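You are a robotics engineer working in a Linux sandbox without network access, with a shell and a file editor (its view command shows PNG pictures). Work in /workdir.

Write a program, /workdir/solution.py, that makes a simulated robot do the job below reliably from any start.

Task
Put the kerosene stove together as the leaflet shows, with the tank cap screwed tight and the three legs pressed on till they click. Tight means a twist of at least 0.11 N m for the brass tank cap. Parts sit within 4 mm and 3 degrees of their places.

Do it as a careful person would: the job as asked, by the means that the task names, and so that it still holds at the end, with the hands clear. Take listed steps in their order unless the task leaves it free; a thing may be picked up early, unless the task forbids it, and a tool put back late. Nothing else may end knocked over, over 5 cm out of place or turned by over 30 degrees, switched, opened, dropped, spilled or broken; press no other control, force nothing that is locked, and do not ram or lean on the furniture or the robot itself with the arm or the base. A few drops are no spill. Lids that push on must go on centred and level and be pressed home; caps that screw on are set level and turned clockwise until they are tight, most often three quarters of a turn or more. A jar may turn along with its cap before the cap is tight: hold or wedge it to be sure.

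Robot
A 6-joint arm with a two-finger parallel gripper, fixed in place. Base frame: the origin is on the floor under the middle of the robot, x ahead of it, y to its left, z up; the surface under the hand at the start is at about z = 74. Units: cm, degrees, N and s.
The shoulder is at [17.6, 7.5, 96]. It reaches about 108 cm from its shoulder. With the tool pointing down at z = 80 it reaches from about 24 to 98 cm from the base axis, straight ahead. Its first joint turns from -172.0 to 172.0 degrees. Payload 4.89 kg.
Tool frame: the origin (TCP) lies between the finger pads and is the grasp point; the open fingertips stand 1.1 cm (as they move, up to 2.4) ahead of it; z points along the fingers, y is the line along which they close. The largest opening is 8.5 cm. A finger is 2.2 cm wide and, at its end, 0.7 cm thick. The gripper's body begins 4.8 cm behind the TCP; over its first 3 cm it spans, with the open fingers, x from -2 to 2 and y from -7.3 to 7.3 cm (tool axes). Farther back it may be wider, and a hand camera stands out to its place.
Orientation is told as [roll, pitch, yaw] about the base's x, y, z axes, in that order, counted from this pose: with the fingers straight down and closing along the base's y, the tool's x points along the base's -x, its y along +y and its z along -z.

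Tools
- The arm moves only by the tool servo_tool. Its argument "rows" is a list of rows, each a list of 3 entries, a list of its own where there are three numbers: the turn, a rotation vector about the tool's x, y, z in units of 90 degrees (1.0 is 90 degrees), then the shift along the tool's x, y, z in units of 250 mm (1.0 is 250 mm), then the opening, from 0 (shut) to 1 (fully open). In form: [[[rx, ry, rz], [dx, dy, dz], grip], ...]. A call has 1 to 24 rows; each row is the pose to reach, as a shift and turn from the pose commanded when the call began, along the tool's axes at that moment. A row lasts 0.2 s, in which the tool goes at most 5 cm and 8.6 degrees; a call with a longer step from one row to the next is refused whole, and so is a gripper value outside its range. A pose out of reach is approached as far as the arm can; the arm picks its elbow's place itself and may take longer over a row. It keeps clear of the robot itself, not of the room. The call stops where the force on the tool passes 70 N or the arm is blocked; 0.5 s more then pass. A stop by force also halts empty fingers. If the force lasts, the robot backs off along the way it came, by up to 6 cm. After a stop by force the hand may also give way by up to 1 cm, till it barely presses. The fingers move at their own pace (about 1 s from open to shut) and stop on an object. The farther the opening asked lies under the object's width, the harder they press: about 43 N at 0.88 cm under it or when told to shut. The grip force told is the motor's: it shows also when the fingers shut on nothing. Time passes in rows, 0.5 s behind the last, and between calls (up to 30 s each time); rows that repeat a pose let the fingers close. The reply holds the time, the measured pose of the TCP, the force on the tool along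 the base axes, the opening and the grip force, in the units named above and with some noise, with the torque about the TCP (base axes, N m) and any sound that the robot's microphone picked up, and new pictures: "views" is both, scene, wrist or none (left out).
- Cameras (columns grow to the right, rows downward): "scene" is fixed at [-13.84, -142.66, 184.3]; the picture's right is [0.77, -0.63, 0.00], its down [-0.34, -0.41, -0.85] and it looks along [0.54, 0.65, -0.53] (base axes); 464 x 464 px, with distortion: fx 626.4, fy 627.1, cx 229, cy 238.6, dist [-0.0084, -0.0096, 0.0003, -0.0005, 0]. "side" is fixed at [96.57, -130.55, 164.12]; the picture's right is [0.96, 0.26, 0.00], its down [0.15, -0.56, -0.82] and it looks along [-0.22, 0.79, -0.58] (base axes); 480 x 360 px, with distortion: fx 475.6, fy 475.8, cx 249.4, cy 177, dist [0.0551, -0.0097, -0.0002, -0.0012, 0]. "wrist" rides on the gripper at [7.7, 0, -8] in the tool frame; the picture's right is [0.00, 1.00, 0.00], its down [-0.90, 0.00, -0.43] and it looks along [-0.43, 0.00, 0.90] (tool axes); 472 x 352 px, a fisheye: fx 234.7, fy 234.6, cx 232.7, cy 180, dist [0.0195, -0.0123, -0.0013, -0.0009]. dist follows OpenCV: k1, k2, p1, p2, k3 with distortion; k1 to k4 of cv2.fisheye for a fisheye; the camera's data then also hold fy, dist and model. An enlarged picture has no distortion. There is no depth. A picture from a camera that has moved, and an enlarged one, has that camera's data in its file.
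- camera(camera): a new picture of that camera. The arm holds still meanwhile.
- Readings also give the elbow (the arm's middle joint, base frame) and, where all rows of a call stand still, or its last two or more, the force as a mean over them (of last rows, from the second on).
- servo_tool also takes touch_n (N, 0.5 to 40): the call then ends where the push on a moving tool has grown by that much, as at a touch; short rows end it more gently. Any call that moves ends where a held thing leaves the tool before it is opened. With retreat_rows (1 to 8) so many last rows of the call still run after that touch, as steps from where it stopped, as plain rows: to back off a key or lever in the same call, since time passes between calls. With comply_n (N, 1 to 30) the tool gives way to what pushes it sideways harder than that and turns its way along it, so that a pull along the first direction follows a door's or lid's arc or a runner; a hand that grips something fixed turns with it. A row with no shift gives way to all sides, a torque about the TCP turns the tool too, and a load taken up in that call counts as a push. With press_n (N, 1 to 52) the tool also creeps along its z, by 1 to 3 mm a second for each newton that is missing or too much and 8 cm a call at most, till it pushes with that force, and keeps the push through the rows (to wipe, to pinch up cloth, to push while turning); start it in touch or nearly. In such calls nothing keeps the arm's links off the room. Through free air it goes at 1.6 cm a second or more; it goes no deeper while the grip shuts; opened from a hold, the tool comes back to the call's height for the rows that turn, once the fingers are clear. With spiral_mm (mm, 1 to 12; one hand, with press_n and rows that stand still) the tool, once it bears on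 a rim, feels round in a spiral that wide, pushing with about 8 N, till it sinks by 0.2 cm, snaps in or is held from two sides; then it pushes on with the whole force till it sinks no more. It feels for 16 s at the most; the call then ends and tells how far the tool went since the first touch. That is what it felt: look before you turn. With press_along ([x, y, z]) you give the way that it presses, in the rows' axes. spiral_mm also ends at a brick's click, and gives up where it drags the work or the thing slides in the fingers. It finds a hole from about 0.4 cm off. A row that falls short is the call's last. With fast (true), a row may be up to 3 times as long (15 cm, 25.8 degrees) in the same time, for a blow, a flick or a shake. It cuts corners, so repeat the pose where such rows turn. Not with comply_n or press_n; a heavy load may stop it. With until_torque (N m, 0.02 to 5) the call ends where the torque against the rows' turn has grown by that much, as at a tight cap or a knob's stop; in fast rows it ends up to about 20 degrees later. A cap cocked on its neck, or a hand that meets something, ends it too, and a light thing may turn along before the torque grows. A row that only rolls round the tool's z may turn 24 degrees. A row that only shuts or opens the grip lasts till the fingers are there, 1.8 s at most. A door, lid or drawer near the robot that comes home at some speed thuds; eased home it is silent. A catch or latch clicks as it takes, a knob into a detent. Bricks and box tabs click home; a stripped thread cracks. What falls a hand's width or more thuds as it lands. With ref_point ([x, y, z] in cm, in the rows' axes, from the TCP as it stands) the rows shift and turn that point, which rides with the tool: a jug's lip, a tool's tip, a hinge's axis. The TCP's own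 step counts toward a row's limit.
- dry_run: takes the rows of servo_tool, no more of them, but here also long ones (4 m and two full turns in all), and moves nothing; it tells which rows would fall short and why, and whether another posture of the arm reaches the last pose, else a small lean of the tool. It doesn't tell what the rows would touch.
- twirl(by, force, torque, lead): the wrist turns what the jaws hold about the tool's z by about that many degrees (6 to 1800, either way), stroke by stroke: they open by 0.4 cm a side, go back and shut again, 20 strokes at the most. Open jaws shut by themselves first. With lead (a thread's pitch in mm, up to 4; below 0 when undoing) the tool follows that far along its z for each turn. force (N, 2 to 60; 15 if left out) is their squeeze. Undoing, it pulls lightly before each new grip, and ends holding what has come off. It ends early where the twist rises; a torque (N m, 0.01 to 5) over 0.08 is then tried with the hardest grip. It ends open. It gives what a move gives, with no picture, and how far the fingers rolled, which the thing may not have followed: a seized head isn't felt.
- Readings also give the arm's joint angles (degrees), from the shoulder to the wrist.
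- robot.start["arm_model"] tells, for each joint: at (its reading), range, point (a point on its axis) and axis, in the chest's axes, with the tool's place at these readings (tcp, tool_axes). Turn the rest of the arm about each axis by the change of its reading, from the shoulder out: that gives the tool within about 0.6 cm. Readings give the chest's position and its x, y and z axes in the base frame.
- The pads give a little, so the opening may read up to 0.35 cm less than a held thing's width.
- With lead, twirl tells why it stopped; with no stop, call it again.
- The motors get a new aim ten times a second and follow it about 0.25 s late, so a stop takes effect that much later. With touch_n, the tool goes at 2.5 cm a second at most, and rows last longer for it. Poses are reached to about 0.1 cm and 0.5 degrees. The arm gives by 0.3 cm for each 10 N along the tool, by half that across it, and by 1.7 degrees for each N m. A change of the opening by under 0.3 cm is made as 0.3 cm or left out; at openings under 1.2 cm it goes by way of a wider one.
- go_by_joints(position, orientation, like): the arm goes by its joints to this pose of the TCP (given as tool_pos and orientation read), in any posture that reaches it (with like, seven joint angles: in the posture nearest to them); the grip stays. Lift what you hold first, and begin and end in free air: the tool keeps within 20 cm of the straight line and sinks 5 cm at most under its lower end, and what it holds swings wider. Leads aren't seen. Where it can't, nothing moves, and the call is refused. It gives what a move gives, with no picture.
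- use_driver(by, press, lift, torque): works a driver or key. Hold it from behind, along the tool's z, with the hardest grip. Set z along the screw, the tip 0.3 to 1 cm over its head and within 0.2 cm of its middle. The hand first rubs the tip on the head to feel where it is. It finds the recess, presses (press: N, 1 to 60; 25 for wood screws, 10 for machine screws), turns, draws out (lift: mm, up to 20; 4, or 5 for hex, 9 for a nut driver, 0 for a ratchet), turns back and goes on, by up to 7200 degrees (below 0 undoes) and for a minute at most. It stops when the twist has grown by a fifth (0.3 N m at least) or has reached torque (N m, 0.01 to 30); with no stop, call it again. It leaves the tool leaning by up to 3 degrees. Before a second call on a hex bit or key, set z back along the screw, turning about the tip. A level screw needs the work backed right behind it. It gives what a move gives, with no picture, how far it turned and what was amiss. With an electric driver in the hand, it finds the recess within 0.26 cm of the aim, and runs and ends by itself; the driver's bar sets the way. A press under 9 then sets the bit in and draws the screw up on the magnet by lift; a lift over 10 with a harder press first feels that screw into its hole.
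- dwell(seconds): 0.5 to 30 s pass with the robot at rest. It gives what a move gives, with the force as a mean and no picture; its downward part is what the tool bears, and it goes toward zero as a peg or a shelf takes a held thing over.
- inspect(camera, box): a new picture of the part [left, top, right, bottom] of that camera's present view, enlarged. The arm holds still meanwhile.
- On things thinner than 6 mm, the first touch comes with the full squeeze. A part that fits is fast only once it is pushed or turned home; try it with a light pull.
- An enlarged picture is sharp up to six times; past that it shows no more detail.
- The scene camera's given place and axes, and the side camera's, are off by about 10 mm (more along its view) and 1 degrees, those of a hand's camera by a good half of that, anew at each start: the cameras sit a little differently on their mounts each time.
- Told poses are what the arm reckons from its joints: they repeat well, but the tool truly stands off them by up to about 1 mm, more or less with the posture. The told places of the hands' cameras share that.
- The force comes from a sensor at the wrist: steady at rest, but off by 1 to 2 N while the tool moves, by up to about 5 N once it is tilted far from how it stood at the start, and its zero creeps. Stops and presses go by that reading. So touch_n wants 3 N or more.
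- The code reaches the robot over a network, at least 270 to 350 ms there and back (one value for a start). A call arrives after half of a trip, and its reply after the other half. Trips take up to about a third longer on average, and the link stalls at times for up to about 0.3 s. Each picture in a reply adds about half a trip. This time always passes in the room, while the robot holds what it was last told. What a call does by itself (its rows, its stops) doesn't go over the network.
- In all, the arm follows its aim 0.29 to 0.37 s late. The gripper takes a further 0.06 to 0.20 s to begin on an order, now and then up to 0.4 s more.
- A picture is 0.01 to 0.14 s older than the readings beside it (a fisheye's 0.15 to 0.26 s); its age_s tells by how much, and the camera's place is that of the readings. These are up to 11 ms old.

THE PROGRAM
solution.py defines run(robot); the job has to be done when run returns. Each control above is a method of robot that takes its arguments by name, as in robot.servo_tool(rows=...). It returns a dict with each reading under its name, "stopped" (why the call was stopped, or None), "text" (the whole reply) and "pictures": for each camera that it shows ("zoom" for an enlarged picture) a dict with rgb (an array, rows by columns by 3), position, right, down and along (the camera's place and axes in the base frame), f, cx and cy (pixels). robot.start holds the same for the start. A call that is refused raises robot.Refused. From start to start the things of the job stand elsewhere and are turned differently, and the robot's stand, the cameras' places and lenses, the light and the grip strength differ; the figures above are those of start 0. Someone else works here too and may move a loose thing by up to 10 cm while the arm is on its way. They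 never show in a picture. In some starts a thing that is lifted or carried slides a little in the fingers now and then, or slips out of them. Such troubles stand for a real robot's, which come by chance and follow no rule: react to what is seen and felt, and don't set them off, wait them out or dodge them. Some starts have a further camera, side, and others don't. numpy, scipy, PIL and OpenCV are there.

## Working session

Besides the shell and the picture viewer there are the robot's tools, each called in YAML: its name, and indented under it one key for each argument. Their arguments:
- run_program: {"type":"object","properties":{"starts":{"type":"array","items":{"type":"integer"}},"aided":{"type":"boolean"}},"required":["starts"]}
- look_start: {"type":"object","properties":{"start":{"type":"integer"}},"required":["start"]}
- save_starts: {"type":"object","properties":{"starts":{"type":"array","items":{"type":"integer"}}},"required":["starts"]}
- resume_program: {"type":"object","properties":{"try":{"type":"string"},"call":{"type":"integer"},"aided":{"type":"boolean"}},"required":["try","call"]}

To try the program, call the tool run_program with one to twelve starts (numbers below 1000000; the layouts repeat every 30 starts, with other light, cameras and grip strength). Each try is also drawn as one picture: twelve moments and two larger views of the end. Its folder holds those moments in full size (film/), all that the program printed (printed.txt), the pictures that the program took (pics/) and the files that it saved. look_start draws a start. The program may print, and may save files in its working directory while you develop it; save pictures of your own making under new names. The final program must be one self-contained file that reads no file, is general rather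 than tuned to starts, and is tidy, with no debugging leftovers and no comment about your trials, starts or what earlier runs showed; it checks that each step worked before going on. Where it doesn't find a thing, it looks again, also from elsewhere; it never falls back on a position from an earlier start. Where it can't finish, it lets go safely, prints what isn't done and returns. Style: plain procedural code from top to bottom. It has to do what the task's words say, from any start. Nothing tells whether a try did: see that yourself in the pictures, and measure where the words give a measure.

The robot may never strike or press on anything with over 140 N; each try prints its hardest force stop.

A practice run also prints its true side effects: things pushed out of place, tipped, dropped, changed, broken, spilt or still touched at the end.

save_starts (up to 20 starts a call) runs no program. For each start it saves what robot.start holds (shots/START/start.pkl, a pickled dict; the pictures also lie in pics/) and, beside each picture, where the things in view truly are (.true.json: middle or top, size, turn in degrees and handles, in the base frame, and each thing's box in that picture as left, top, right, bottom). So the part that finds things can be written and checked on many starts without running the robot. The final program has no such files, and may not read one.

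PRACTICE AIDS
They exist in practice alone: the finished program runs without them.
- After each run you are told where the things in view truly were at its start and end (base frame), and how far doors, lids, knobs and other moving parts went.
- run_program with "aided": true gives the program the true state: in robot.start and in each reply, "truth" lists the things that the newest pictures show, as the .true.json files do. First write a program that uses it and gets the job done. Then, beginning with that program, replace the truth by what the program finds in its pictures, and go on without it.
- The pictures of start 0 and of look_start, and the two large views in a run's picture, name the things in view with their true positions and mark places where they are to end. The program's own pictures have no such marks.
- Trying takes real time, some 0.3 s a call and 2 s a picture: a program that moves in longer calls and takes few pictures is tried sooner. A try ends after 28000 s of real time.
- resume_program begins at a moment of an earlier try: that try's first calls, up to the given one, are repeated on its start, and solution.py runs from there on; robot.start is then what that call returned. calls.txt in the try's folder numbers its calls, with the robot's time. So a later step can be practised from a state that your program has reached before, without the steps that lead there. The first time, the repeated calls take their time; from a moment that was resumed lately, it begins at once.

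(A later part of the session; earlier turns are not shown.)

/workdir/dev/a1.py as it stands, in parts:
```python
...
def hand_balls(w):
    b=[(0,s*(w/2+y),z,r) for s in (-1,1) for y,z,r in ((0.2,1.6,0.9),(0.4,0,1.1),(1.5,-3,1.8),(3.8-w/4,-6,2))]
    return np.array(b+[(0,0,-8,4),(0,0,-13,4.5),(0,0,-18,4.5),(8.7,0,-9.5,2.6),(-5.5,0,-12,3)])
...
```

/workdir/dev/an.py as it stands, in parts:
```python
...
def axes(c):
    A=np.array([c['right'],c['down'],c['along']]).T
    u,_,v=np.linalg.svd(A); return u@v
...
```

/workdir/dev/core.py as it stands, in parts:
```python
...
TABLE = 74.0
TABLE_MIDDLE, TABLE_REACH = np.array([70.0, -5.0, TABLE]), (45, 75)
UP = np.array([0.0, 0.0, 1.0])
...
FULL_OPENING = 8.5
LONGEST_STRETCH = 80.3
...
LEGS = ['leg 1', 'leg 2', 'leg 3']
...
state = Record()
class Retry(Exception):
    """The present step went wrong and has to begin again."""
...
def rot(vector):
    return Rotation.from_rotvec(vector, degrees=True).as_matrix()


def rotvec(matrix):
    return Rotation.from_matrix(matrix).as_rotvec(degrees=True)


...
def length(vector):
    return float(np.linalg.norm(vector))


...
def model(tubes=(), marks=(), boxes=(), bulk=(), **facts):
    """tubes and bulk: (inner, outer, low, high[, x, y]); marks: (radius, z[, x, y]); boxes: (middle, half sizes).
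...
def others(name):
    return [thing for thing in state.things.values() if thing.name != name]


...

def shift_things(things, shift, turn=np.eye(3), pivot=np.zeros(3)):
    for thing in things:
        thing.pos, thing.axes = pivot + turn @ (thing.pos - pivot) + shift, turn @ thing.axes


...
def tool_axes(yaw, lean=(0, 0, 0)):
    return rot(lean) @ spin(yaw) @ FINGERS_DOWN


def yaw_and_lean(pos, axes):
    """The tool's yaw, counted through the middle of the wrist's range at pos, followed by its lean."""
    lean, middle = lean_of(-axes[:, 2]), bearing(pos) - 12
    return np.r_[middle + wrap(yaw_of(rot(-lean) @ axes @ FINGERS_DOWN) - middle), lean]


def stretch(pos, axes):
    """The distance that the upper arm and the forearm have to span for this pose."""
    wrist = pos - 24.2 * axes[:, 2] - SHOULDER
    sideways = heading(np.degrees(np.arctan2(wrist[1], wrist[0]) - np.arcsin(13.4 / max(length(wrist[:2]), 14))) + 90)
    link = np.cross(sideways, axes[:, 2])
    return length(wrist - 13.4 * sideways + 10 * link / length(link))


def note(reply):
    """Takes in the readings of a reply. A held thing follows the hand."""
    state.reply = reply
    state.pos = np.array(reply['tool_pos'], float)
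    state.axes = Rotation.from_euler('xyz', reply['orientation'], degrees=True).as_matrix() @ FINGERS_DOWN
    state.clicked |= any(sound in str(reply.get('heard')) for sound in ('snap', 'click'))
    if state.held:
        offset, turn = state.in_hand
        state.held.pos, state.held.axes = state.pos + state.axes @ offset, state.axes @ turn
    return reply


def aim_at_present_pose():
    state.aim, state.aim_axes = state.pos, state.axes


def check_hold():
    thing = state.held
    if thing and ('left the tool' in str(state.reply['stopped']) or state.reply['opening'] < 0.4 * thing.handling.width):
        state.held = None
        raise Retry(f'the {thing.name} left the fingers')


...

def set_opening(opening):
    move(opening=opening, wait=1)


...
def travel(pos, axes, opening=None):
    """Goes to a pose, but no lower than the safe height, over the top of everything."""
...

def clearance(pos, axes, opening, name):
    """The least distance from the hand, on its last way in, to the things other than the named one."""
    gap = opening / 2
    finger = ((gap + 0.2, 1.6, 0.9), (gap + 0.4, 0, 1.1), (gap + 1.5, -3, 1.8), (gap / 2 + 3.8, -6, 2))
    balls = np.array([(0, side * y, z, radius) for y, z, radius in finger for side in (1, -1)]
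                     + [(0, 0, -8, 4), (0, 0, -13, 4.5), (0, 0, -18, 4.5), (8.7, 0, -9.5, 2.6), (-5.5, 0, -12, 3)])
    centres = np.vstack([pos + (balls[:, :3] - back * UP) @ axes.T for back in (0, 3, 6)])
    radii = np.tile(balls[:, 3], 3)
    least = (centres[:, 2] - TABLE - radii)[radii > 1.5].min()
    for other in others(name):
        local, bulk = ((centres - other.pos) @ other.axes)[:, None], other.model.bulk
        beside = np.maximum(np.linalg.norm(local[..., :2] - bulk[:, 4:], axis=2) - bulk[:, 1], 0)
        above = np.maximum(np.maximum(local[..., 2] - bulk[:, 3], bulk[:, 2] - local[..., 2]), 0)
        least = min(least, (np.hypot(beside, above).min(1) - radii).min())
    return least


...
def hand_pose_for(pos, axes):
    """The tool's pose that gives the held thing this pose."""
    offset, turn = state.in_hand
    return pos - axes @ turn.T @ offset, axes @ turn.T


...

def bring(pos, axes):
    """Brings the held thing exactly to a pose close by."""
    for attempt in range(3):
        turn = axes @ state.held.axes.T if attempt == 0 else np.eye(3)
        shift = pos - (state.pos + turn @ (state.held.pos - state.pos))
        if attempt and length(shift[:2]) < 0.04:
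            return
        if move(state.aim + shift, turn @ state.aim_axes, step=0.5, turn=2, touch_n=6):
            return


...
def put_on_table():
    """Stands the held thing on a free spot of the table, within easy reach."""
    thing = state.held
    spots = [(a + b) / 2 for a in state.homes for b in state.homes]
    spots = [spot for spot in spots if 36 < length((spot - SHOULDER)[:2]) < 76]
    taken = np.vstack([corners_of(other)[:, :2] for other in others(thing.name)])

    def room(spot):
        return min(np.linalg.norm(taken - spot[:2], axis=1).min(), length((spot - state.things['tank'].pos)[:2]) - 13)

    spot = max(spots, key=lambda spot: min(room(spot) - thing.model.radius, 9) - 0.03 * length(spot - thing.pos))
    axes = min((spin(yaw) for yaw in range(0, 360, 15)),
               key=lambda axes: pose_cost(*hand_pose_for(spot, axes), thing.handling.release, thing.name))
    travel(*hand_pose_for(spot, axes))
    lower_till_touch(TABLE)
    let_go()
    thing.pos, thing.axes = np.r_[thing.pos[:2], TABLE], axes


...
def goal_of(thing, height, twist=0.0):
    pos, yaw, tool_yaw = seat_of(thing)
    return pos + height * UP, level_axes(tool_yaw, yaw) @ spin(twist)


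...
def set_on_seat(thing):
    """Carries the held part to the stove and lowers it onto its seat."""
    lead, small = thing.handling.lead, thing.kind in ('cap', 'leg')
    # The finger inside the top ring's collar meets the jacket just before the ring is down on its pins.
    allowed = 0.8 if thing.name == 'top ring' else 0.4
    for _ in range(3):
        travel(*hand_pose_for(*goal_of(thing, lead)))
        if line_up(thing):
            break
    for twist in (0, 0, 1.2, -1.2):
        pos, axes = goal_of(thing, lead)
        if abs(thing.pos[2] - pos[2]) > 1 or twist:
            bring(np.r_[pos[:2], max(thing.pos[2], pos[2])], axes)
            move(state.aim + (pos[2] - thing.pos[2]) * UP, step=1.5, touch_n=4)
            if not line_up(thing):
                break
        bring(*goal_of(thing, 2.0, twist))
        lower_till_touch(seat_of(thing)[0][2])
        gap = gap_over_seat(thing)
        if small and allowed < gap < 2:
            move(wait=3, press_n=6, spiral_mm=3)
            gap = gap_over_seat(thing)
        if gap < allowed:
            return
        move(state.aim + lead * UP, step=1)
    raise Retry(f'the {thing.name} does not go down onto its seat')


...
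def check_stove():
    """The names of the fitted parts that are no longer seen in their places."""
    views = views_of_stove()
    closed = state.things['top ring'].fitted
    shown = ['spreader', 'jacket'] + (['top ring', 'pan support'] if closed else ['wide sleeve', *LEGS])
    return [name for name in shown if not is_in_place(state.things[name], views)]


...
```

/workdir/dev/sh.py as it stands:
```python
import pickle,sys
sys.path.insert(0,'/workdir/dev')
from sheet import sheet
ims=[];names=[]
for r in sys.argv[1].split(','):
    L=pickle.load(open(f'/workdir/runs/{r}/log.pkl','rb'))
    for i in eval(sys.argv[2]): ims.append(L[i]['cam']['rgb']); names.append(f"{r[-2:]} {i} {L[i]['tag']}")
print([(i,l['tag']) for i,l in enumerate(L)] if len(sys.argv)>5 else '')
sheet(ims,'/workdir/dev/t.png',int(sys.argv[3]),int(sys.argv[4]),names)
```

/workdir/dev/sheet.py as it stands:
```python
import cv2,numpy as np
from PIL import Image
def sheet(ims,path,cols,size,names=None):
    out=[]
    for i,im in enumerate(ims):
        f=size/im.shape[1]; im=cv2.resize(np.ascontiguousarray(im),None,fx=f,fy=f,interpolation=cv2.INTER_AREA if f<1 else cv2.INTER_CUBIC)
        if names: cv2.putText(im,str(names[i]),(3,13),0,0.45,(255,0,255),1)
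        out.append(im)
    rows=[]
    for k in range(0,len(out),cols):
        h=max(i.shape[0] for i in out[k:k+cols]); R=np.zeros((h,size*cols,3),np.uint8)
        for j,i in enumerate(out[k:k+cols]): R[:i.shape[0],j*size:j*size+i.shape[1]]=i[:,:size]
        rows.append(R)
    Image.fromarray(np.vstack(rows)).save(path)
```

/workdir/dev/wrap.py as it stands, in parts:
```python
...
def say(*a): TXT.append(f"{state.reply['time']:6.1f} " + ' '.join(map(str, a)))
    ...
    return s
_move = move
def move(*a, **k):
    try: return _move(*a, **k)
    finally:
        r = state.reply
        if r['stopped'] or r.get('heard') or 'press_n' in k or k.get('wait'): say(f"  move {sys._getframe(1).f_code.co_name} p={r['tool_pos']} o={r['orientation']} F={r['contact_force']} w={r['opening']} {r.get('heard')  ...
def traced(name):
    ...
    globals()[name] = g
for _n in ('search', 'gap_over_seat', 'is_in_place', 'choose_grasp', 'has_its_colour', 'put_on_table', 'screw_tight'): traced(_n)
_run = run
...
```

```bash
cd /workdir/runs; grep -n -B8 -A12 "left the fingers" 021_start19/trace.txt | grep -v has_its | cut -c1-200; tail -28 021_start19/trace.txt | cut -c1-200
```

```text
129- 200.7 search ['narrow sleeve', '', '', ''] -> narrow sleeve
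130- 200.7 choose_grasp ['narrow sleeve'] -> (array([0.  , 0.  , 4.51]), array([-45.01,   0.  ,  -0.  ,   0.  ]), 8.5)
131- 208.4   fit confirm narrow sleeve+0 v[23] s=0.52 pos=[ 52.47 -34.21  74.  ] d=[-0.03  0.    0.  ] tilt=0.0 yaw=-0.0 err [-0.03 -0.01  0.  ] true tilt 0 
132- 212.1   fit confirm narrow sleeve+0 v[24] s=0.51 pos=[ 52.51 -34.19  74.  ] d=[0.04 0.02 0.  ] tilt=0.0 yaw=0.0 err [0.01 0.01 0.  ] true tilt 0 
133- 214.7   move set_opening p=[52.4, -34.25, 78.56] o=[0.0, 0.1, -45.1] F=[-0.1, -0.4, 0.8] w=7.17  None
134- 216.5   fit measure_held narrow sleeve+0 v[25] s=0.61 pos=[ 52.43 -34.29  76.94] d=[-0.   -0.02 -0.01] tilt=0.3 yaw=-0.0 err [ 0.02 -0.07 -0.06] true tilt 0 
135- 221.6   move travel p=[56.62, -25.28, 97.1] o=[-0.2, 0.1, -30.8] F=[0.3, -0.8, 0.4] w=1.12 thud stopped in row 5: the held thing left the tool; the commande
136: 221.6 ## Again: the narrow sleeve left the fingers.
137- 226.1   fit confirm narrow sleeve+0 v[26] s=0.30 pos=[ 56.71 -25.86  91.28] d=[ 0.07 -0.53 -1.25] tilt=8.6 yaw=14.3 err [ 3.09  3.02 17.25] true tilt 0 
140- 226.1   fit search narrow sleeve+0 v[26] s=0.50 pos=[ 54.17 -28.95  74.  ] d=[-0.03  0.23  0.  ] tilt=0.0 yaw=0.0 err [0.07 0.05 0.  ] true tilt 0 
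142- 226.1 search ['narrow sleeve', '', '', ''] -> narrow sleeve
143- 226.1 choose_grasp ['narrow sleeve'] -> (array([0.  , 0.  , 4.51]), array([-45.,   0.,  -0.,   0.]), 8.5)
144- 234.2   fit confirm narrow sleeve+0 v[27] s=0.53 pos=[ 54.08 -28.95  74.  ] d=[-0.09  0.    0.  ] tilt=0.0 yaw=0.0 err [-0.02  0.05  0.  ] true tilt 0 
145- 237.8   fit confirm narrow sleeve+0 v[28] s=0.54 pos=[ 54.11 -28.96  74.  ] d=[ 0.03 -0.    0.  ] tilt=0.0 yaw=0.0 err [0.01 0.04 0.  ] true tilt 0 
146- 240.4   move set_opening p=[54.12, -28.92, 78.51] o=[-0.2, -0.2, -44.9] F=[0.0, -0.7, 0.5] w=7.17  None
147- 242.2   fit measure_held narrow sleeve+0 v[29] s=0.59 pos=[ 54.13 -28.97  76.92] d=[ 0.04 -0.05  0.  ] tilt=0.3 yaw=0.0 err [ 0.02 -0.06  0.02] true tilt 0 
148- 248.7   fit measure_held narrow sleeve+0 v[30] s=0.53 pos=[65.69 -6.11 92.46] d=[-0.03 -0.   -0.04] tilt=0.2 yaw=44.8 err [-0.01 -0.02 -0.04] true tilt 0 
--
185- 310.1 search ['wide sleeve', '', '', ''] -> wide sleeve
186- 310.1 choose_grasp ['wide sleeve'] -> (array([-4.77, -1.28,  9.28]), array([-74.99,   0.  ,  -0.  ,   0.  ]), 2.4)
187- 317.8   fit confirm wide sleeve+0 v[42] s=0.45 pos=[ 46.25 -59.53  74.  ] d=[-0.   -0.01  0.  ] tilt=0.0 yaw=0.0 err [ 0.05 -0.03  0.  ] true tilt 0 
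189- 321.6   fit confirm wide sleeve+0 v[43] s=0.49 pos=[ 46.23 -59.52  74.  ] d=[-0.03  0.01  0.  ] tilt=0.0 yaw=0.0 err [ 0.03 -0.02  0.  ] true tilt 0 
191- 324.4   move set_opening p=[41.44, -60.85, 83.29] o=[0.2, 0.0, -74.9] F=[0.1, -0.5, 0.2] w=0.35  None
192- 326.2   move pick_up p=[41.4, -60.85, 86.29] o=[0.3, 0.0, -75.0] F=[0.2, 0.1, -0.2] w=0.0  stopped in row 4: the held thing left the tool; the commande
193: 326.2 ## Again: the wide sleeve left the fingers.
194- 330.7   fit confirm wide sleeve+0 v[44] s=0.40 pos=[ 46.18 -59.67  73.84] d=[-0.03 -0.15 -3.19] tilt=0.3 yaw=-0.1 err [ 0.06 -0.08 -0.16] true tilt 0 
196- 330.7 choose_grasp ['wide sleeve'] -> (array([-4.77, -1.28,  9.28]), array([-75.09,   0.13,  -0.27,   0.  ]), 2.4)
197- 338.1   fit confirm wide sleeve+0 v[45] s=0.43 pos=[ 46.26 -59.65  73.84] d=[0.08 0.02 0.  ] tilt=0.3 yaw=-0.1 err [ 0.14 -0.06 -0.16] true tilt 0 
199- 341.8   fit confirm wide sleeve+0 v[46] s=0.41 pos=[ 46.27 -59.64  73.84] d=[0.02 0.01 0.  ] tilt=0.3 yaw=-0.3 err [ 0.15 -0.05 -0.16] true tilt 0 
201- 344.6   move set_opening p=[41.41, -61.0, 83.12] o=[0.5, 0.2, -75.3] F=[-0.2, -0.3, 0.5] w=0.38  None
202- 346.4   fit measure_held wide sleeve+0 v[47] s=0.52 pos=[ 46.2  -59.77  77.05] d=[-0.05 -0.16  0.19] tilt=0.3 yaw=-0.6 err [-0.01  0.03  0.05] true tilt 0 
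203- 356.0   fit measure_held wide sleeve+0 v[48] s=0.56 pos=[65.53 -6.15 93.95] d=[-0.03  0.02  0.05] tilt=0.4 yaw=74.8 err [ 0.   -0.07  0.05] true tilt 0 
204- 356.0   fit follow_stove tank+3 v[48] s=0.68 pos=[65.63 -6.09 74.  ] d=[0.01 0.02 0.  ] tilt=0.0 yaw=2.2 err [-0.07  0.01  0.  ] true tilt 0 
205- 362.3   fit measure_held wide sleeve+0 v[49] s=0.53 pos=[65.68 -6.22 85.85] d=[ 0.   -0.12 -0.04] tilt=0.7 yaw=74.8 err [-0.06 -0.1   0.05] true tilt 1 
 675.9   fit measure_held pan support+0 v[101] s=0.57 pos=[65.65 -6.13 96.39] d=[ 0.04 -0.1   0.06] tilt=0.3 yaw=92.2 err [ 0.05 -0.04 -0.01] true tilt 0 
 675.9   fit follow_stove tank+9 v[101] s=0.50 pos=[65.66 -6.14 74.  ] d=[ 0.01 -0.03  0.  ] tilt=0.0 yaw=2.4 err [-0.04 -0.04  0.  ] true tilt 0 
 681.8   fit measure_held pan support+0 v[102] s=0.58 pos=[65.5  -6.09 94.98] d=[-0.05  0.03 -0.04] tilt=0.4 yaw=92.1 err [-0.   -0.08 -0.02] true tilt 1 
 681.8   fit follow_stove tank+9 v[102] s=0.50 pos=[65.66 -6.11 74.  ] d=[-0.    0.03  0.  ] tilt=0.0 yaw=2.4 err [-0.04 -0.01  0.  ] true tilt 0 
 688.6   move lower_till_touch p=[65.59, -5.96, 95.4] o=[0.1, 0.0, -42.2] F=[0.3, 0.2, -1.9] w=2.69  stopped in row 13: the force on the tool changed by as much 
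 688.6   fit measure_held pan support+0 v[103] s=0.46 pos=[65.62 -5.98 92.57] d=[0.01 0.02 0.06] tilt=0.2 yaw=92.8 err [0.02 0.01 0.07] true tilt 0 
 688.6 gap_over_seat ['pan support'] -> 0.0683195105568899
 692.2   move set_opening p=[65.58, -5.97, 95.5] o=[0.1, 0.0, -42.2] F=[0.1, 0.1, 0.1] w=4.0  None
 693.9   fit follow_stove tank+9 v[104] s=0.59 pos=[65.63 -6.12 74.  ] d=[-0.03 -0.01  0.  ] tilt=0.0 yaw=2.6 err [-0.07 -0.02  0.  ] true tilt 0 
 693.9   fit is_in_place pan support+0 v[104] s=0.53 pos=[65.58 -5.99 92.55] d=[-0.04 -0.    0.05] tilt=0.3 yaw=92.9 err [-0.01  0.01  0.05] true tilt 0 
 693.9   fit is_in_place pan support+0 v[104] s=0.52 pos=[65.6 -6.  92.5] d=[-0.02 -0.02  0.  ] tilt=0.0 yaw=92.9 err [-0.  0.  0.] true tilt 0 
 693.9 is_in_place ['pan support', ''] -> True
 693.9 ## Fitted the pan support.
 697.1   fit follow_stove tank+10 v[105] s=0.64 pos=[65.63 -6.13 74.  ] d=[-0.   -0.02  0.  ] tilt=0.0 yaw=2.6 err [-0.07 -0.03  0.  ] true tilt 0 
 700.9   fit follow_stove tank+10 v[106] s=0.62 pos=[65.64 -6.15 74.  ] d=[ 0.01 -0.02  0.  ] tilt=0.0 yaw=2.5 err [-0.06 -0.05  0.  ] true tilt 0 
 700.9   fit is_in_place spreader+0 v[105, 106] s=0.65 pos=[65.58 -6.12 89.47] d=[-0.01  0.01  0.07] tilt=0.2 yaw=43.6 err [-0.02 -0.02  0.07] true tilt 0 
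 700.9   fit is_in_place spreader+0 v[105, 106] s=0.65 pos=[65.58 -6.12 89.4 ] d=[-0.    0.01  0.  ] tilt=0.0 yaw=43.5 err [-0.02 -0.02 -0.  ] true tilt 0 
 700.9 is_in_place ['spreader', ''] -> True
 700.9   fit is_in_place jacket+0 v[105, 106] s=0.77 pos=[65.56 -5.95 85.74] d=[-0.2   0.16  2.34] tilt=1.4 yaw=60.4 err [-0.22 -0.06  2.34] true tilt 0 
 700.9   fit is_in_place jacket+0 v[105, 106] s=0.52 pos=[65.77 -6.09 83.4 ] d=[0.02 0.02 0.  ] tilt=0.0 yaw=60.4 err [-0.03 -0.09  0.  ] true tilt 0 
 700.9 is_in_place ['jacket', ''] -> False
 700.9   fit is_in_place top ring+0 v[105, 106] s=0.68 pos=[65.61 -6.19 92.12] d=[ 0.01 -0.07 -0.08] tilt=1.1 yaw=122.4 err [ 0.02 -0.11 -0.03] true tilt 0 
 700.9   fit is_in_place top ring+0 v[105, 106] s=0.66 pos=[65.58 -6.11 92.2 ] d=[-0.02  0.01  0.  ] tilt=0.0 yaw=121.8 err [-0.02 -0.01  0.05] true tilt 0 
 700.9 is_in_place ['top ring', ''] -> True
 700.9   fit is_in_place pan support+0 v[105, 106] s=0.58 pos=[65.61 -6.02 92.5 ] d=[ 0.    0.01 -0.  ] tilt=0.2 yaw=92.8 err [ 0.01 -0.02 -0.  ] true tilt 0 
 700.9   fit is_in_place pan support+0 v[105, 106] s=0.58 pos=[65.61 -6.02 92.5 ] d=[0.   0.01 0.  ] tilt=0.0 yaw=92.8 err [ 0.01 -0.02  0.  ] true tilt 0 
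 700.9 is_in_place ['pan support', ''] -> True
 700.9 ## Stopped: not in place at the end: jacket. Not done: see above
```

```bash
cd /workdir/dev; cat a1.py | head -230; for r in ../runs/018_start*; do echo $r; grep -i -c "left the" $r/printed.txt; done
```

```text
import numpy as np, pickle
from types import SimpleNamespace as NS
from scipy.spatial.transform import Rotation
np.set_printoptions(suppress=True,legacy='1.25',precision=2)
DOWN=np.diag([-1.,1,-1]); UP=np.array([0,0,1.]); TIP=2.43
LOG=[]
def rot(v): return Rotation.from_rotvec(v,degrees=True).as_matrix()
def rotvec(m): return Rotation.from_matrix(m).as_rotvec(degrees=True)
def spin(a): return rot([0,0,a])
def heading(a): return spin(a)[:,0]
def wrap(a,p=360): return (a+p/2)%p-p/2
def bearing(p): return np.degrees(np.arctan2(p[1],p[0]-6))
def lean_of(up):
    k=np.cross(UP,up); s=np.linalg.norm(k)
    return k*np.degrees(np.arctan2(s,up[2]))/max(s,1e-9)
def axes_at(yaw,lean=(0,0,0)): return rot(lean)@spin(yaw)@DOWN
def yaw_lean(p,axes):
    lean=lean_of(-axes[:,2]); f=rot(-lean)@axes@DOWN; mid=bearing(p)-12
    return np.r_[mid+wrap(np.degrees(np.arctan2(f[1,0],f[0,0]))-mid),lean]
def stretch(p,axes):
    z=axes[:,2]; W=p-24.2*z-[6,0,96]; a=np.arctan2(W[1],W[0])-np.arcsin(13.4/np.hypot(*W[:2]))
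    n=np.array([-np.sin(a),np.cos(a),0]); k=np.cross(n,z); k/=np.linalg.norm(k)
    return np.linalg.norm(W-13.4*n+10*k)
A=NS()
def note(r):
    A.r=r; A.pos=np.array(r['tool_pos'],float); A.axes=Rotation.from_euler('xyz',r['orientation'],degrees=True).as_matrix()@DOWN
    if r.get('heard'): print('   heard',r['heard'],r['time'])
    return r
def sync(): A.aim,A.aim_axes=A.pos.copy(),A.axes.copy()
def brief(tag):
    r=A.r; print(f"{tag}: t={r['time']} p={r['tool_pos']} o={r['orientation']} F={r['contact_force']} w={r['opening']} g={r['finger_force']} {str(r['stopped'])[:100]}")
def move(pos=None,axes=None,opening=None,step=4.5,turn=7.5,hold=0,tag=None,**opt):
    pos=A.aim if pos is None else np.array(pos,float); axes=A.aim_axes if axes is None else axes
    if opening is not None: A.opening=opening
    p0,a0,a1=A.aim.copy(),yaw_lean(A.aim,A.aim_axes),yaw_lean(pos,axes)
    n=int(max(1,np.ceil(np.linalg.norm(pos-p0)/step),np.ceil((abs(a1[0]-a0[0])+np.linalg.norm((a1-a0)[1:]))/turn)))
    path=[(p0+(pos-p0)*k/n,axes_at(*(lambda a:(a[0],a[1:]))(a0+(a1-a0)*k/n))) for k in range(1,n+1)]
    path+=path[-1:]*hold; per=int(min(22,170//turn))
    for k in range(0,len(path),per):
        part=path[k:k+per]
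        rows=[[list(rotvec(A.aim_axes.T@R)/90),list(A.aim_axes.T@(p-A.aim)/25),A.opening/8.5] for p,R in part]
        r=note(A.robot.servo_tool(rows=rows,**opt))
        A.aim,A.aim_axes=part[-1][0].copy(),part[-1][1]
        if r['stopped'] or 'press_n' in opt: A.aim=A.aim+A.axes[:,2]*((A.pos-A.aim)@A.axes[:,2])
        if np.linalg.norm(A.pos-A.aim)>0.3 or np.linalg.norm(rotvec(A.axes.T@A.aim_axes))>1.5 or 'spiral_mm' in opt: sync()
        if r['stopped']: break
    if np.linalg.norm(pos-p0)>8 and not r['stopped']:
        A.aim=A.aim+0.3*(A.pos-A.aim); A.aim_axes=A.aim_axes@rot(0.3*rotvec(A.aim_axes.T@A.axes))
    if tag or r['stopped'] or any('reach' in k for k in r): brief(tag or 'move')
    return r
def up(z,**kw): return move(np.r_[A.aim[:2],z],**kw)
def travel(pos,axes,z,opening=None):
    st=2.5 if A.held else 4.5
    if A.aim[2]<z-0.1:
        r=up(z,step=st)
        if r['stopped']: return r
    r=move(np.r_[pos[:2],max(z,pos[2])],axes,opening,step=st)
    if pos[2]<z-0.1 and not r['stopped']: r=move(pos,step=st)
    return r
def grip(w,tag=None): return move(opening=w,hold=1,tag=tag)
TR={}
def keep(truth):
    seen={}
    for t in truth: seen.setdefault(t['name'],[]).append(t)
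    for n,ts in seen.items():
        for t in ts:
            old=TR.setdefault(n,[])
            if n=='stove leg':
                if len(old)<3 and all(np.hypot(*(np.array(o['centre'])-t['centre'])[:2])>3 for o in old): old.append(t)
            else:
                if old and n!=A.held and np.hypot(*(np.array(old[0]['centre'])-t['centre'])[:2])>1: print('   CHANGED',A.r['time'],n,old[0]['centre'],'->',t['centre'],t['tilt'],'tcp',A.pos)
                TR[n]=[t]
    A.truth=truth
def pic(tag,cam='wrist'):
    r=A.robot.camera(camera=cam); c=r['pictures'][cam]; keep(r['truth'])
    if cam=='wrist': A.pic=c; LOG.append(dict(tag=tag,cam=c,pos=A.pos,axes=A.axes,opening=A.r['opening'],truth=r['truth'],time=A.r['time'],held=A.held))
def project(c,P):
    q=(np.atleast_2d(P)-c['position'])@np.array([c['right'],c['down'],c['along']]).T
    r=np.hypot(q[:,0],q[:,1])+1e-9; t=np.arctan2(r,q[:,2]); k=c['dist']
    td=t*(1+k[0]*t**2+k[1]*t**4+k[2]*t**6+k[3]*t**8); x=q[:,0]/r*td; y=q[:,1]/r*td
    return np.c_[x*c['f']+c['cx'],y*c.get('fy',c['f'])+c['cy']]
def zoom(tag,P,rad):
    c=A.pic; u=project(c,P)[0]; h=rad*c['f']/np.linalg.norm(np.array(P)-c['position']); H,W=c['rgb'].shape[:2]
    r=A.robot.inspect(camera='wrist',box=[int(max(0,u[0]-h)),int(max(0,u[1]-h)),int(min(W,u[0]+h)),int(min(H,u[1]+h))])
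    LOG.append(dict(LOG[-1],tag=tag+' zoom',cam=r['pictures']['zoom']))
def T(n): return TR[n][0]
def foot(n): return np.r_[T(n)['centre'][:2],T(n)['foot_top_z'][0]]
def show(n):
    for t in A.truth:
        if t['name']==n and (n!='stove leg' or np.hypot(*(A.pos-t['centre'])[:2])<4): print('      ',n,t['centre'],'rel',A.axes.T@(t['centre']-A.pos),'yaw',t['yaw'],'tilt',t['tilt'],t['foot_top_z'])
def view_pose(P,yaw,dist,pitch=0):
    R=axes_at(yaw,heading(yaw+90)*pitch); return np.array(P)-R@(np.array([-0.26,0,0.966])*dist+[7.7,0,-8]),R
def hand_balls(w):
    b=[(0,s*(w/2+y),z,r) for s in (-1,1) for y,z,r in ((0.2,1.6,0.9),(0.4,0,1.1),(1.5,-3,1.8),(3.8-w/4,-6,2))]
    return np.array(b+[(0,0,-8,4),(0,0,-13,4.5),(0,0,-18,4.5),(8.7,0,-9.5,2.6),(-5.5,0,-12,3)])
def clearance(p,R,w,skip):
    b=hand_balls(w); P=p+b[:,:3]@R.T; d=9
    for n,ts in TR.items():
        if n in (skip,'stove leaflet','peg board'): continue
        for t in ts:
            if t is skip: continue
            cyl=[(12.5,79),(6.8,84.4)] if n=='stove tank' else [(t['size'][0]/2,t['foot_top_z'][1])]
            for r,top in cyl:
                d=min(d,(np.hypot(np.maximum(np.hypot(*(P[:,:2]-t['centre'][:2]).T)-r,0),np.maximum(P[:,2]-top,0))-b[:,3]).min())
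    return d
def best(cands,w,skip):
    def cost(c):
        a=yaw_lean(*c); rel=abs(a[0]-bearing(c[0])+12)
        return -40*min(clearance(*c,w,skip),3)+0.3*rel+3*np.linalg.norm(a[1:])+(1000 if rel>150 else 0)+100*max(0,stretch(c[0]+[0,0,5],c[1])-80.3)
    return min(cands,key=cost)
PARTS={'brass tank cap':(0,2.6,5,2.88),'narrow flame sleeve':(0,4.6,8.5,7.2),'flame spreader':(0,3.43,4,1.34),'wide flame sleeve':(4.94,9.33,2.4,0.35),'heat jacket':(6.14,10.83,2.4,0.3),'stove top ring':(6.8,3.2,1.8,0.35),'pan support':(0,2.9,4.5,2.69)}
def grasp(n):
    r,h,w,_=PARTS[n]; c=foot(n); c[2]=74; C=[]
    if n=='pan support': C=[(c+h*UP,axes_at(T(n)['yaw']+45+90*k)) for k in range(4)]
    elif n=='stove top ring':
        for k in range(3):
            for s in (-1,1):
                a=T(n)['yaw']+90+120*k+5*s; C.append((c+h*UP+r*heading(a),axes_at(a+90*s)))
    else:
        for yaw in range(-180,180,15):
            for s in (-1,1): C.append((c+h*UP+s*r*heading(yaw+90),axes_at(yaw)))
        if r:
            az=bearing(c); rim=c+(h-TIP+1.4)*UP-r*heading(az)
            for th in range(4,64,2):
                for s in (-1,1):
                    R=axes_at(az+90*s,-th*heading(az+90)); C.append((rim-R[:,2]*(TIP-1.4-0.6*np.sin(np.radians(th))),R))
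    return best(C,w,n)
def safe_z(extra=()):
    return max(t['foot_top_z'][1] for n,ts in TR.items() if n not in ('stove leaflet',A.held) for t in ts)+2
def look_at(P,tag):
    az=bearing(P)
    for pitch in range(0,-50,-5):
        p,R=view_pose(P,az,32,pitch); p[2]=max(p[2],safe_z()+3)
        if stretch(p,R)<79: break
    travel(p,R,safe_z()+3,8.5); pic(tag)
def pick(n):
    for attempt in range(3):
        look_at(foot(n),'look '+n)
        p,R=grasp(n); th=np.linalg.norm(lean_of(-R[:,2])); w=PARTS[n][2]+4*np.tan(np.radians(th))
        print('pick',n,p,yaw_lean(p,R),'clear',round(clearance(p,R,w,n),1))
        c0=foot(n); q=p-5*R[:,2]; z=safe_z()+3
        travel(q-R[:,2]*max(0,(z-q[2]))*(th>0),R,z,w); move(q); pic('hover '+n)
        if np.linalg.norm(foot(n)-c0)>0.5: continue
        move(p,step=0.5,touch_n=5,tag='at'); grip(0,'grip'); pic('gripped '+n); show(n)
        if A.r['opening']<0.15: grip(w); move(q); continue
        A.held=n; move(A.aim+3*UP,step=1.5,tag='lift')
        if th>0: move(A.aim-heading(bearing(p))*18+4*UP,axes_at(yaw_lean(p,R)[0]),tag='in')
        return True
def tank_frame(): return np.r_[T('stove tank')['centre'][:2],74],T('stove tank')['yaw']+90
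def lost(n):
    brief('LOST '+n); pic('lost '+n); A.held=None; up(104,opening=8.5); pic('lost '+n); pic('s','scene'); print('   now',[ (t['centre'],t['tilt'],t['foot_top_z']) for t in A.truth if t['name']==n])
    if n!='stove leg':
        for e in (0,60):
            P=np.array(T(n)['centre']); travel(*view_pose(P,bearing(P)+e,34,10),100); pic('fallen '+n); zoom('fallen '+n,P,9)
    return False
def held_foot(n):
    t=min([t for t in A.truth if t['name']==n] or [T(n)],key=lambda t:np.linalg.norm(A.pos-t['centre']))
    return np.r_[t['centre'][:2],t['centre'][2]-t['size'][2]/2],t
def put(n,rel,seat,yaw,lead,lean=(0,0,0),offset=None):
    "rel: place in tank frame; seat: foot z"
    if A.r['opening']<0.15: return lost(n)
    pic('carried '+n); show(n); f,t=held_foot(n); off=A.axes.T@(f-A.pos); drop=-(A.axes@off)[2]
    c,ty=tank_frame(); R=axes_at(yaw,lean); goal=c+spin(ty)@rel; goal[2]=seat+lead
    travel(goal-R@off,R,max(safe_z()+drop,seat+lead+drop))
    for k in range(3):
        if A.r['opening']<0.15: return lost(n)
        pic('above '+n); show(n); f,t=held_foot(n)
        if k==0 and n in ('brass tank cap','stove leg'): zoom('above '+n,f-UP*1,4)
        if A.r['opening']<0.15 or np.linalg.norm(f-A.pos)>20: return lost(n)
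        c,ty=tank_frame(); goal=c+spin(ty)@rel; d=np.r_[(goal-f)[:2],0]; z=A.aim[2]+seat-f[2]
        move(A.aim+d); up(z+1.7); up(z-0.7,step=0.2,touch_n=3.5,tag=f'touch expect {z:.2f}')
        if A.r['opening']<0.15: return lost(n)
        if A.pos[2]<z+0.45: return True
        if n in ('brass tank cap','stove leg'):
            move(hold=3,press_n=6,spiral_mm=3,tag='spiral')
            if A.pos[2]<z+0.45: return True
        up(z+lead)
    return True
def release(n,w):
    grip(w); A.held=None; up(A.aim[2]+7); pic('placed '+n); show(n)
def main(robot):
    A.robot=robot; A.opening=8.5; A.held=None; note(robot.start); sync(); keep(robot.start['truth'])
    for x,y in ((48,-36),(72,-38),(76,0),(72,36),(48,34),(48,0)):
        travel([x,y,112],axes_at(bearing([x,y])*0.5),108); pic('survey')
    c,ty=tank_frame()
    for yaw,dist,pitch in ((0,34,0),(70,24,10),(0,21,-8),(-70,24,10),(-130,30,20)):
        p,R=view_pose(c+9*UP,yaw,dist,pitch); p[2]=max(p[2],94); travel(p,R,96); pic('calib')
    n='brass tank cap'
    for attempt in range(3):
        if not pick(n): return
        if put(n,10.4*heading(190),80.85,0,3.5): break
        if T(n)['tilt']>10 or foot(n)[2]>75: break
    if A.held:
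      move(axes=axes_at(-120),turn=15,press_n=4,until_torque=0.2,tag='turn')
      for k in range(5):
        r=note(robot.twirl(by=400,force=30,torque=0.2,lead=2)); brief('twirl'); sync()
        if r['stopped']: break
      A.opening=r['opening']; release(n,5)
    for n,seat,w,lead in (('narrow flame sleeve',83.4,8.5,3),('flame spreader',89.4,3.5,3),('wide flame sleeve',83.4,1.6,9),('heat jacket',83.4,1.6,9)):
        for attempt in range(3):
            if not pick(n): return
            if put(n,np.zeros(3),seat,0,lead): break
            if T(n)['tilt']>10 or foot(n)[2]>75: break
        if A.held: release(n,w)
    n='stove leg'
    for a,yaw in ((0,50),(120,-60),(240,60)):
        b=foot('peg board'); look_at(b+8*UP,'look leg'); b=foot('peg board')
        legs=[t for t in A.truth if t['name']==n and np.hypot(*(b-t['centre'])[:2])<7]
        if not legs: return
        t=legs[0]; TR[n]=[u for u in A.truth if u['name']==n]; p=np.r_[t['centre'][:2],86.5]
        p,R=best([(p,axes_at(T('peg board')['yaw']+90*s)) for s in (-1,1)]+[(p,axes_at(T('peg board')['yaw']+90*s+e)) for s in (-1,1) for e in (-30,30,-60,60)],4,t)
        travel(p+8*UP,R,98,4); pic('hover leg'); move(p,step=0.5,touch_n=5,tag='at'); grip(0,'grip'); A.held=n; up(89,step=0.5); TR[n].remove(t)
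        if not put(n,10.8*heading(a),79.1,yaw+tank_frame()[1],4.5): continue
        for f in (12,22,32,44):
            r=move(hold=4,press_n=f,tag=f'press{f}')
            if r.get('heard'): break
        grip(4); A.held=None; up(100); pic('placed leg'); show(n); TR[n]=[u for u in A.truth if u['name']==n]
    c,ty=tank_frame()
    for yaw in (0,60):
        travel(*view_pose(c+18*UP,yaw,26,15),100,8.5); pic('pins')
    n='stove top ring'
    for attempt in range(3):
        if not pick(n): return
        pic('lifted ring'); y0=yaw_lean(A.pos,A.axes)[0]; yaw=wrap(y0+tank_frame()[1]-T(n)['yaw']-90,120)
        side=np.sign((A.axes.T@(foot(n)-A.pos))[1])
        if put(n,np.zeros(3),92.3,yaw,2.5,heading(yaw)*1.5*side): break
        if T(n)['tilt']>10: return
    up(A.aim[2]+0.15); release(n,1.4)
    n='pan support'
    for attempt in range(3):
../runs/018_start0
0
../runs/018_start1
0
../runs/018_start12
0
../runs/018_start19
0
../runs/018_start3
0
../runs/018_start5
0
../runs/018_start8
0
../runs/018_start9
0
```

```bash
cd /workdir/dev; python3 sh.py 021_start3 "[44,45,46,47,53,34]" 3 600
```

```text
(no output)
```

View /workdir/dev/t.png

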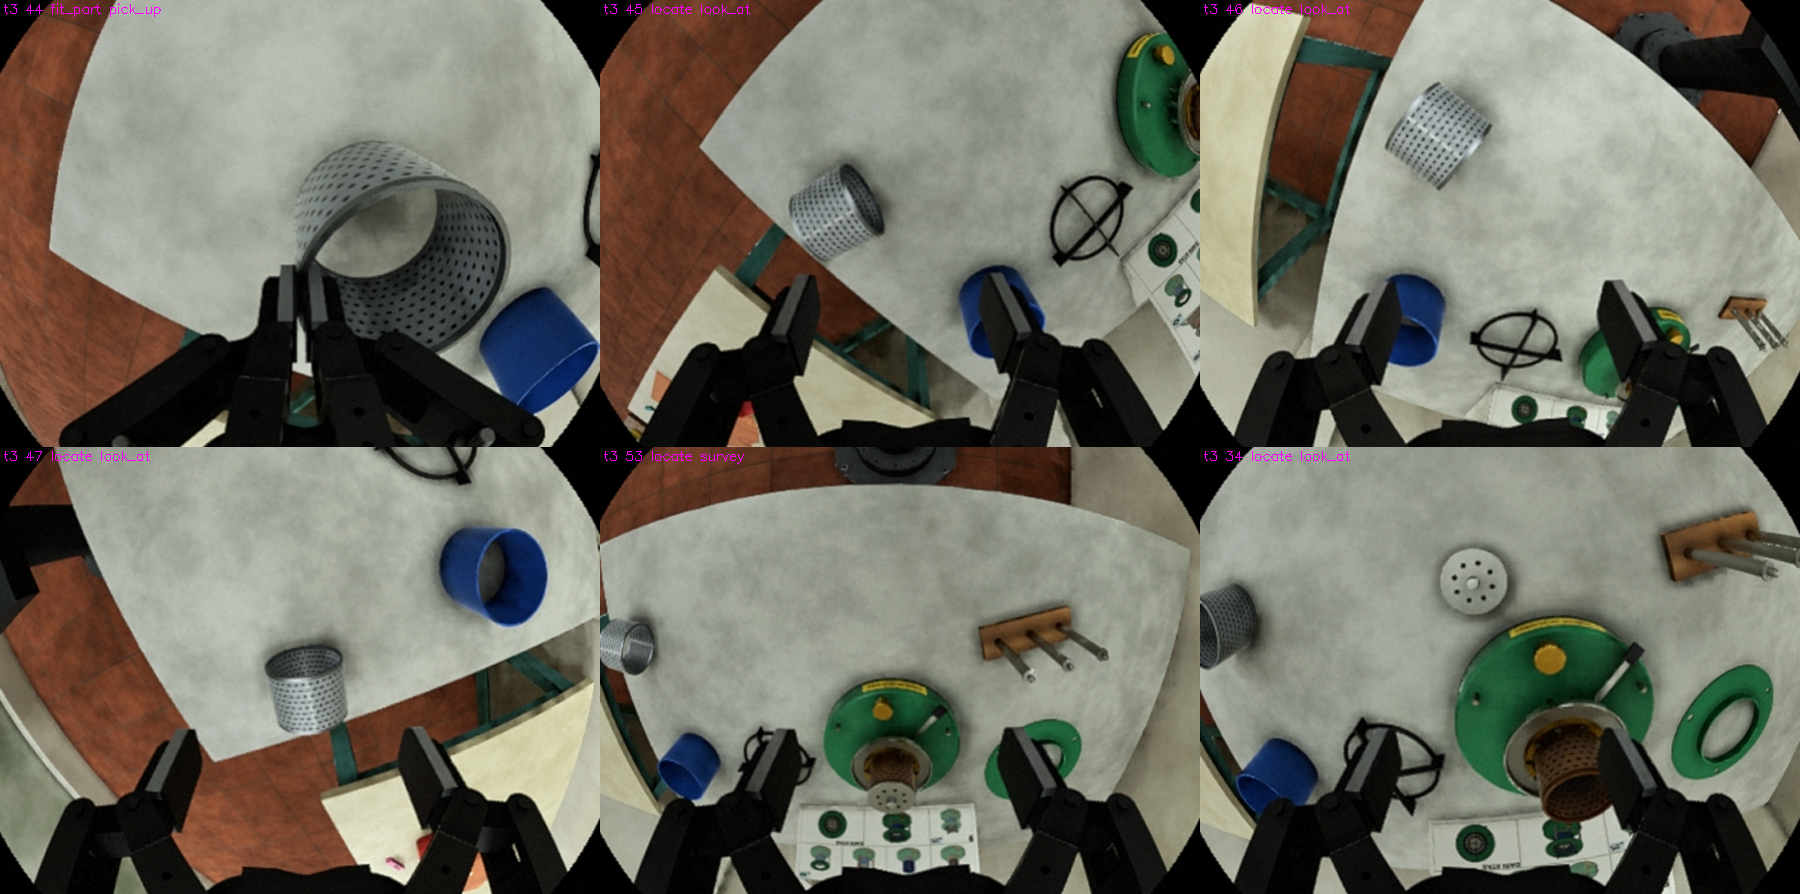

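```bash
cd /workdir/dev; cp core.py core_021.py; python3 - <<'E'
s=open('core.py').read()
def rep(a,b,n=1):
    global s
    assert s.count(a)>=1,(a,s.count(a))
    s=s.replace(a,b)
a=s.index("def move(pos=None"); b=s.index("def set_opening")
s=s[:a]+'''def follow(stations, step=4.5, turn=7.5, wait=0, **options):
    """Moves the tool through stations (place, yaw and lean); returns why it stopped on the way, or None."""
    stations = np.vstack([np.r_[state.aim, yaw_and_lean(state.aim, state.aim_axes)], stations])
    changes = np.diff(stations, axis=0)
    distances = np.linalg.norm(changes[:, :3], axis=1)
    swings = np.abs(changes[:, 3]) + np.linalg.norm(changes[:, 4:], axis=1)
    times = np.r_[0, np.cumsum(np.maximum(distances / step, swings / turn) + 1e-6)]
    ticks = np.r_[np.linspace(0, 1, int(np.ceil(times[-1])) + 1)[1:], [1] * wait] * times[-1]
    path = [(row[:3], tool_axes(row[3], row[4:])) for row in np.transpose([np.interp(ticks, times, c) for c in stations.T])]
    per_call = int(min(22, 170 // turn))
    for index in range(0, len(path), per_call):
        poses, frame = path[index:index + per_call], state.aim_axes.T
        rows = [[list(rotvec(frame @ a) / 90), list(frame @ (p - state.aim) / 25), state.opening / FULL_OPENING]
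                for p, a in poses]
        stopped = note(state.robot.servo_tool(rows=rows, **options))['stopped']
        state.aim, state.aim_axes = poses[-1]
        if stopped or 'press_n' in options:
            state.aim = state.aim + (state.pos - state.aim) @ state.axes[:, 2] * state.axes[:, 2]
        astray = length(state.pos - state.aim) > 0.3 or length(rotvec(state.axes.T @ state.aim_axes)) > 1.5
        if astray or 'spiral_mm' in options:
            aim_at_present_pose()
        check_hold()
        if stopped:
            return stopped
    if distances.sum() > 8:
        state.aim = state.aim + 0.3 * (state.pos - state.aim)
        state.aim_axes = state.aim_axes @ rot(0.3 * rotvec(state.aim_axes.T @ state.axes))
    return None


def move(pos=None, axes=None, opening=None, **options):
    """Moves the tool in a straight line; what is not given stays as it is."""
    pos = state.aim if pos is None else pos
    state.opening = state.opening if opening is None else opening
    return follow(np.r_[pos, yaw_and_lean(pos, state.aim_axes if axes is None else axes)], **options)


'''+s[b:]

rep('''def shift_things(things''','''def pillars(thing):
    """Upright cylinders (x, y, radius, bottom, top) that cover a thing."""
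    _, outer, low, high, x, y = thing.model.bulk.T
    middles = thing.pos + np.c_[x, y, (low + high) / 2] @ thing.axes.T
    slant = length(thing.axes[:2, 2])
    half = abs(thing.axes[2, 2]) * (high - low) / 2 + slant * outer
    return np.c_[middles[:, :2], outer + slant * (high - low) / 2, middles[:, 2] - half, middles[:, 2] + half]


def shift_things(things''')

rep('''def clearance(pos, axes, opening, name):
    """The least distance from the hand, on its last way in, to the things other than the named one."""
    gap = opening / 2
    finger = ((gap + 0.2, 1.6, 0.9), (gap + 0.4, 0, 1.1), (gap + 1.5, -3, 1.8), (gap / 2 + 3.8, -6, 2))
    balls = np.array([(0, side * y, z, radius) for y, z, radius in finger for side in (1, -1)]
                     + [(0, 0, -8, 4), (0, 0, -13, 4.5), (0, 0, -18, 4.5), (8.7, 0, -9.5, 2.6), (-5.5, 0, -12, 3)])
''','''def clearance(pos, axes, opening, name):
    """The least distance from the hand, on its last way in, to the things other than the named one."""
    balls = hand_balls(opening)
''')
rep('''def note(reply):''','''def hand_balls(opening):
    """Balls (x, y, z in the tool frame, radius) that cover the fingers, the gripper, the camera and the wrist."""
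    gap = opening / 2
    finger = ((gap + 0.2, 1.6, 0.9), (gap + 0.4, 0, 1.1), (gap + 1.5, -3, 1.8), (gap / 2 + 3.8, -6, 2))
    return np.array([(0, side * y, z, radius) for y, z, radius in finger for side in (1, -1)]
                    + [(0, 0, -8, 4), (0, 0, -13, 4.5), (0, 0, -18, 4.5), (8.7, 0, -9.5, 2.6), (-5.5, 0, -12, 3)])


def note(reply):''')

rep('''def bring(pos, axes):''','''def table_spots():
    """Places between those where the parts stood, and thus safely on the table."""
    return [(2 * a + b) / 3 for a in state.homes for b in state.homes]


def load_pillars(axes):
    """Cylinders (x, y, radius, bottom), counted from the TCP, that cover the hand and the held thing."""
    offset, turn = state.in_hand
    balls = hand_balls(state.reply['opening'])
    middles = balls[:, :3] @ axes.T
    held = pillars(Record(model=state.held.model, pos=axes @ offset, axes=axes @ turn))
    return np.vstack([np.c_[middles[:, :2], balls[:, 3], middles[:, 2] - balls[:, 3]], held[:, :4]])


def carry(pos, axes):
    """Takes the held thing towards a pose of the hand, low over free table, so that it can't fall far or on anything."""
    shares = np.linspace(0, 1, 41)
    first, last = yaw_and_lean(state.aim, state.aim_axes), yaw_and_lean(pos, axes)
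    angles = first + shares[:, None] * (last - first)
    all_axes = [tool_axes(row[0], row[1:]) for row in angles]
    load = np.array([load_pillars(some) for some in all_axes])[:, :, None]
    fixed = np.vstack([pillars(other) for other in others(state.held.name)])

    def route(via):
        corners = np.array([state.aim, via, pos])[:, :2]
        marks = np.r_[0, np.cumsum(np.linalg.norm(np.diff(corners, axis=0), axis=1) + 1e-6)]
        way = np.transpose([np.interp(shares * marks[-1], marks, column) for column in corners.T])
        gaps = np.linalg.norm(way[:, None, None] + load[..., :2] - fixed[:, :2], axis=3) - load[..., 2] - fixed[:, 2]
        heights = (np.where(gaps < 3, fixed[:, 4], TABLE) - load[..., 3]).max((1, 2)) + 2.5
        heights[[0, -1]] = np.maximum(heights[[0, -1]], (state.aim[2], pos[2]))
        heights = ndimage.maximum_filter1d(heights, 3)
        heights = (heights - 2 * marks[-1] * np.abs(shares[:, None] - shares)).max(1)
        fall = heights + load[:, -1, 0, 3] - TABLE + 20 * (gaps[:, -len(state.held.model.bulk):] < 0).any((1, 2))
        stations = np.c_[way, heights, angles]
        overreach = max(stretch(stations[i, :3], all_axes[i]) for i in range(2, 41, 5)) - LONGEST_STRETCH
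        return (fall.mean() + 5) * marks[-1] + 500 * max(overreach, 0), stations

    _, stations = min(map(route, [pos, *table_spots()]), key=lambda option: option[0])
    if follow(stations, step=2.5):
        move(state.aim + 4 * UP, step=1.5)
        raise Retry('the arm was stopped on its way')


def bring(pos, axes):''')
rep('''    spots = [(a + b) / 2 for a in state.homes for b in state.homes]
    spots = [spot for spot in spots if 36''','''    spots = [spot for spot in table_spots() if 36''')
rep("    travel(*hand_pose_for(spot, axes))","    carry(*hand_pose_for(spot, axes))")
rep("        travel(*hand_pose_for(*goal_of(thing, lead)))","        carry(*hand_pose_for(*goal_of(thing, lead)))")
rep("""    shown = ['spreader', 'jacket'] + (['top ring', 'pan support'] if closed else ['wide sleeve', *LEGS])""","""    shown = ['spreader'] + (['top ring', 'pan support'] if closed else ['wide sleeve', 'jacket', *LEGS])""")
rep("TABLE_MIDDLE, TABLE_REACH = np.array([70.0, -5.0, TABLE]), (45, 75)","TABLE_MIDDLE, TABLE_REACH = np.array([70.0, -5.0, TABLE]), (41, 75)")
open('core.py','w').write(s)

w=open('wrap.py').read()
w=w.replace("""_move = move
def move(*a, **k):
    try: return _move(*a, **k)
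    finally:
        r = state.reply
        if r['stopped'] or r.get('heard') or 'press_n' in k or k.get('wait'): say(f"  move {sys._getframe(1).f_code.co_name} p=""","""_move = follow
def follow(*a, **k):
    try: return _move(*a, **k)
    finally:
        r = state.reply
        if sys._getframe(1).f_code.co_name == 'carry': say('  carry', *[np.round(x, 0) for x in a[0][::5, :3]])
        if r['stopped'] or r.get('heard') or 'press_n' in k or k.get('wait'): say(f"  move {sys._getframe(2).f_code.co_name} p=""")
w=w.replace("for _n in ('search', 'gap_over_seat', 'is_in_place', 'choose_grasp', 'has_its_colour',","for _n in ('search', 'gap_over_seat', 'is_in_place', 'choose_grasp',")
open('wrap.py','w').write(w)
E
cat core.py wrap.py > ../solution.py; python3 -c "import ast;ast.parse(open('../solution.py').read())"
```

```text
(no output)
```

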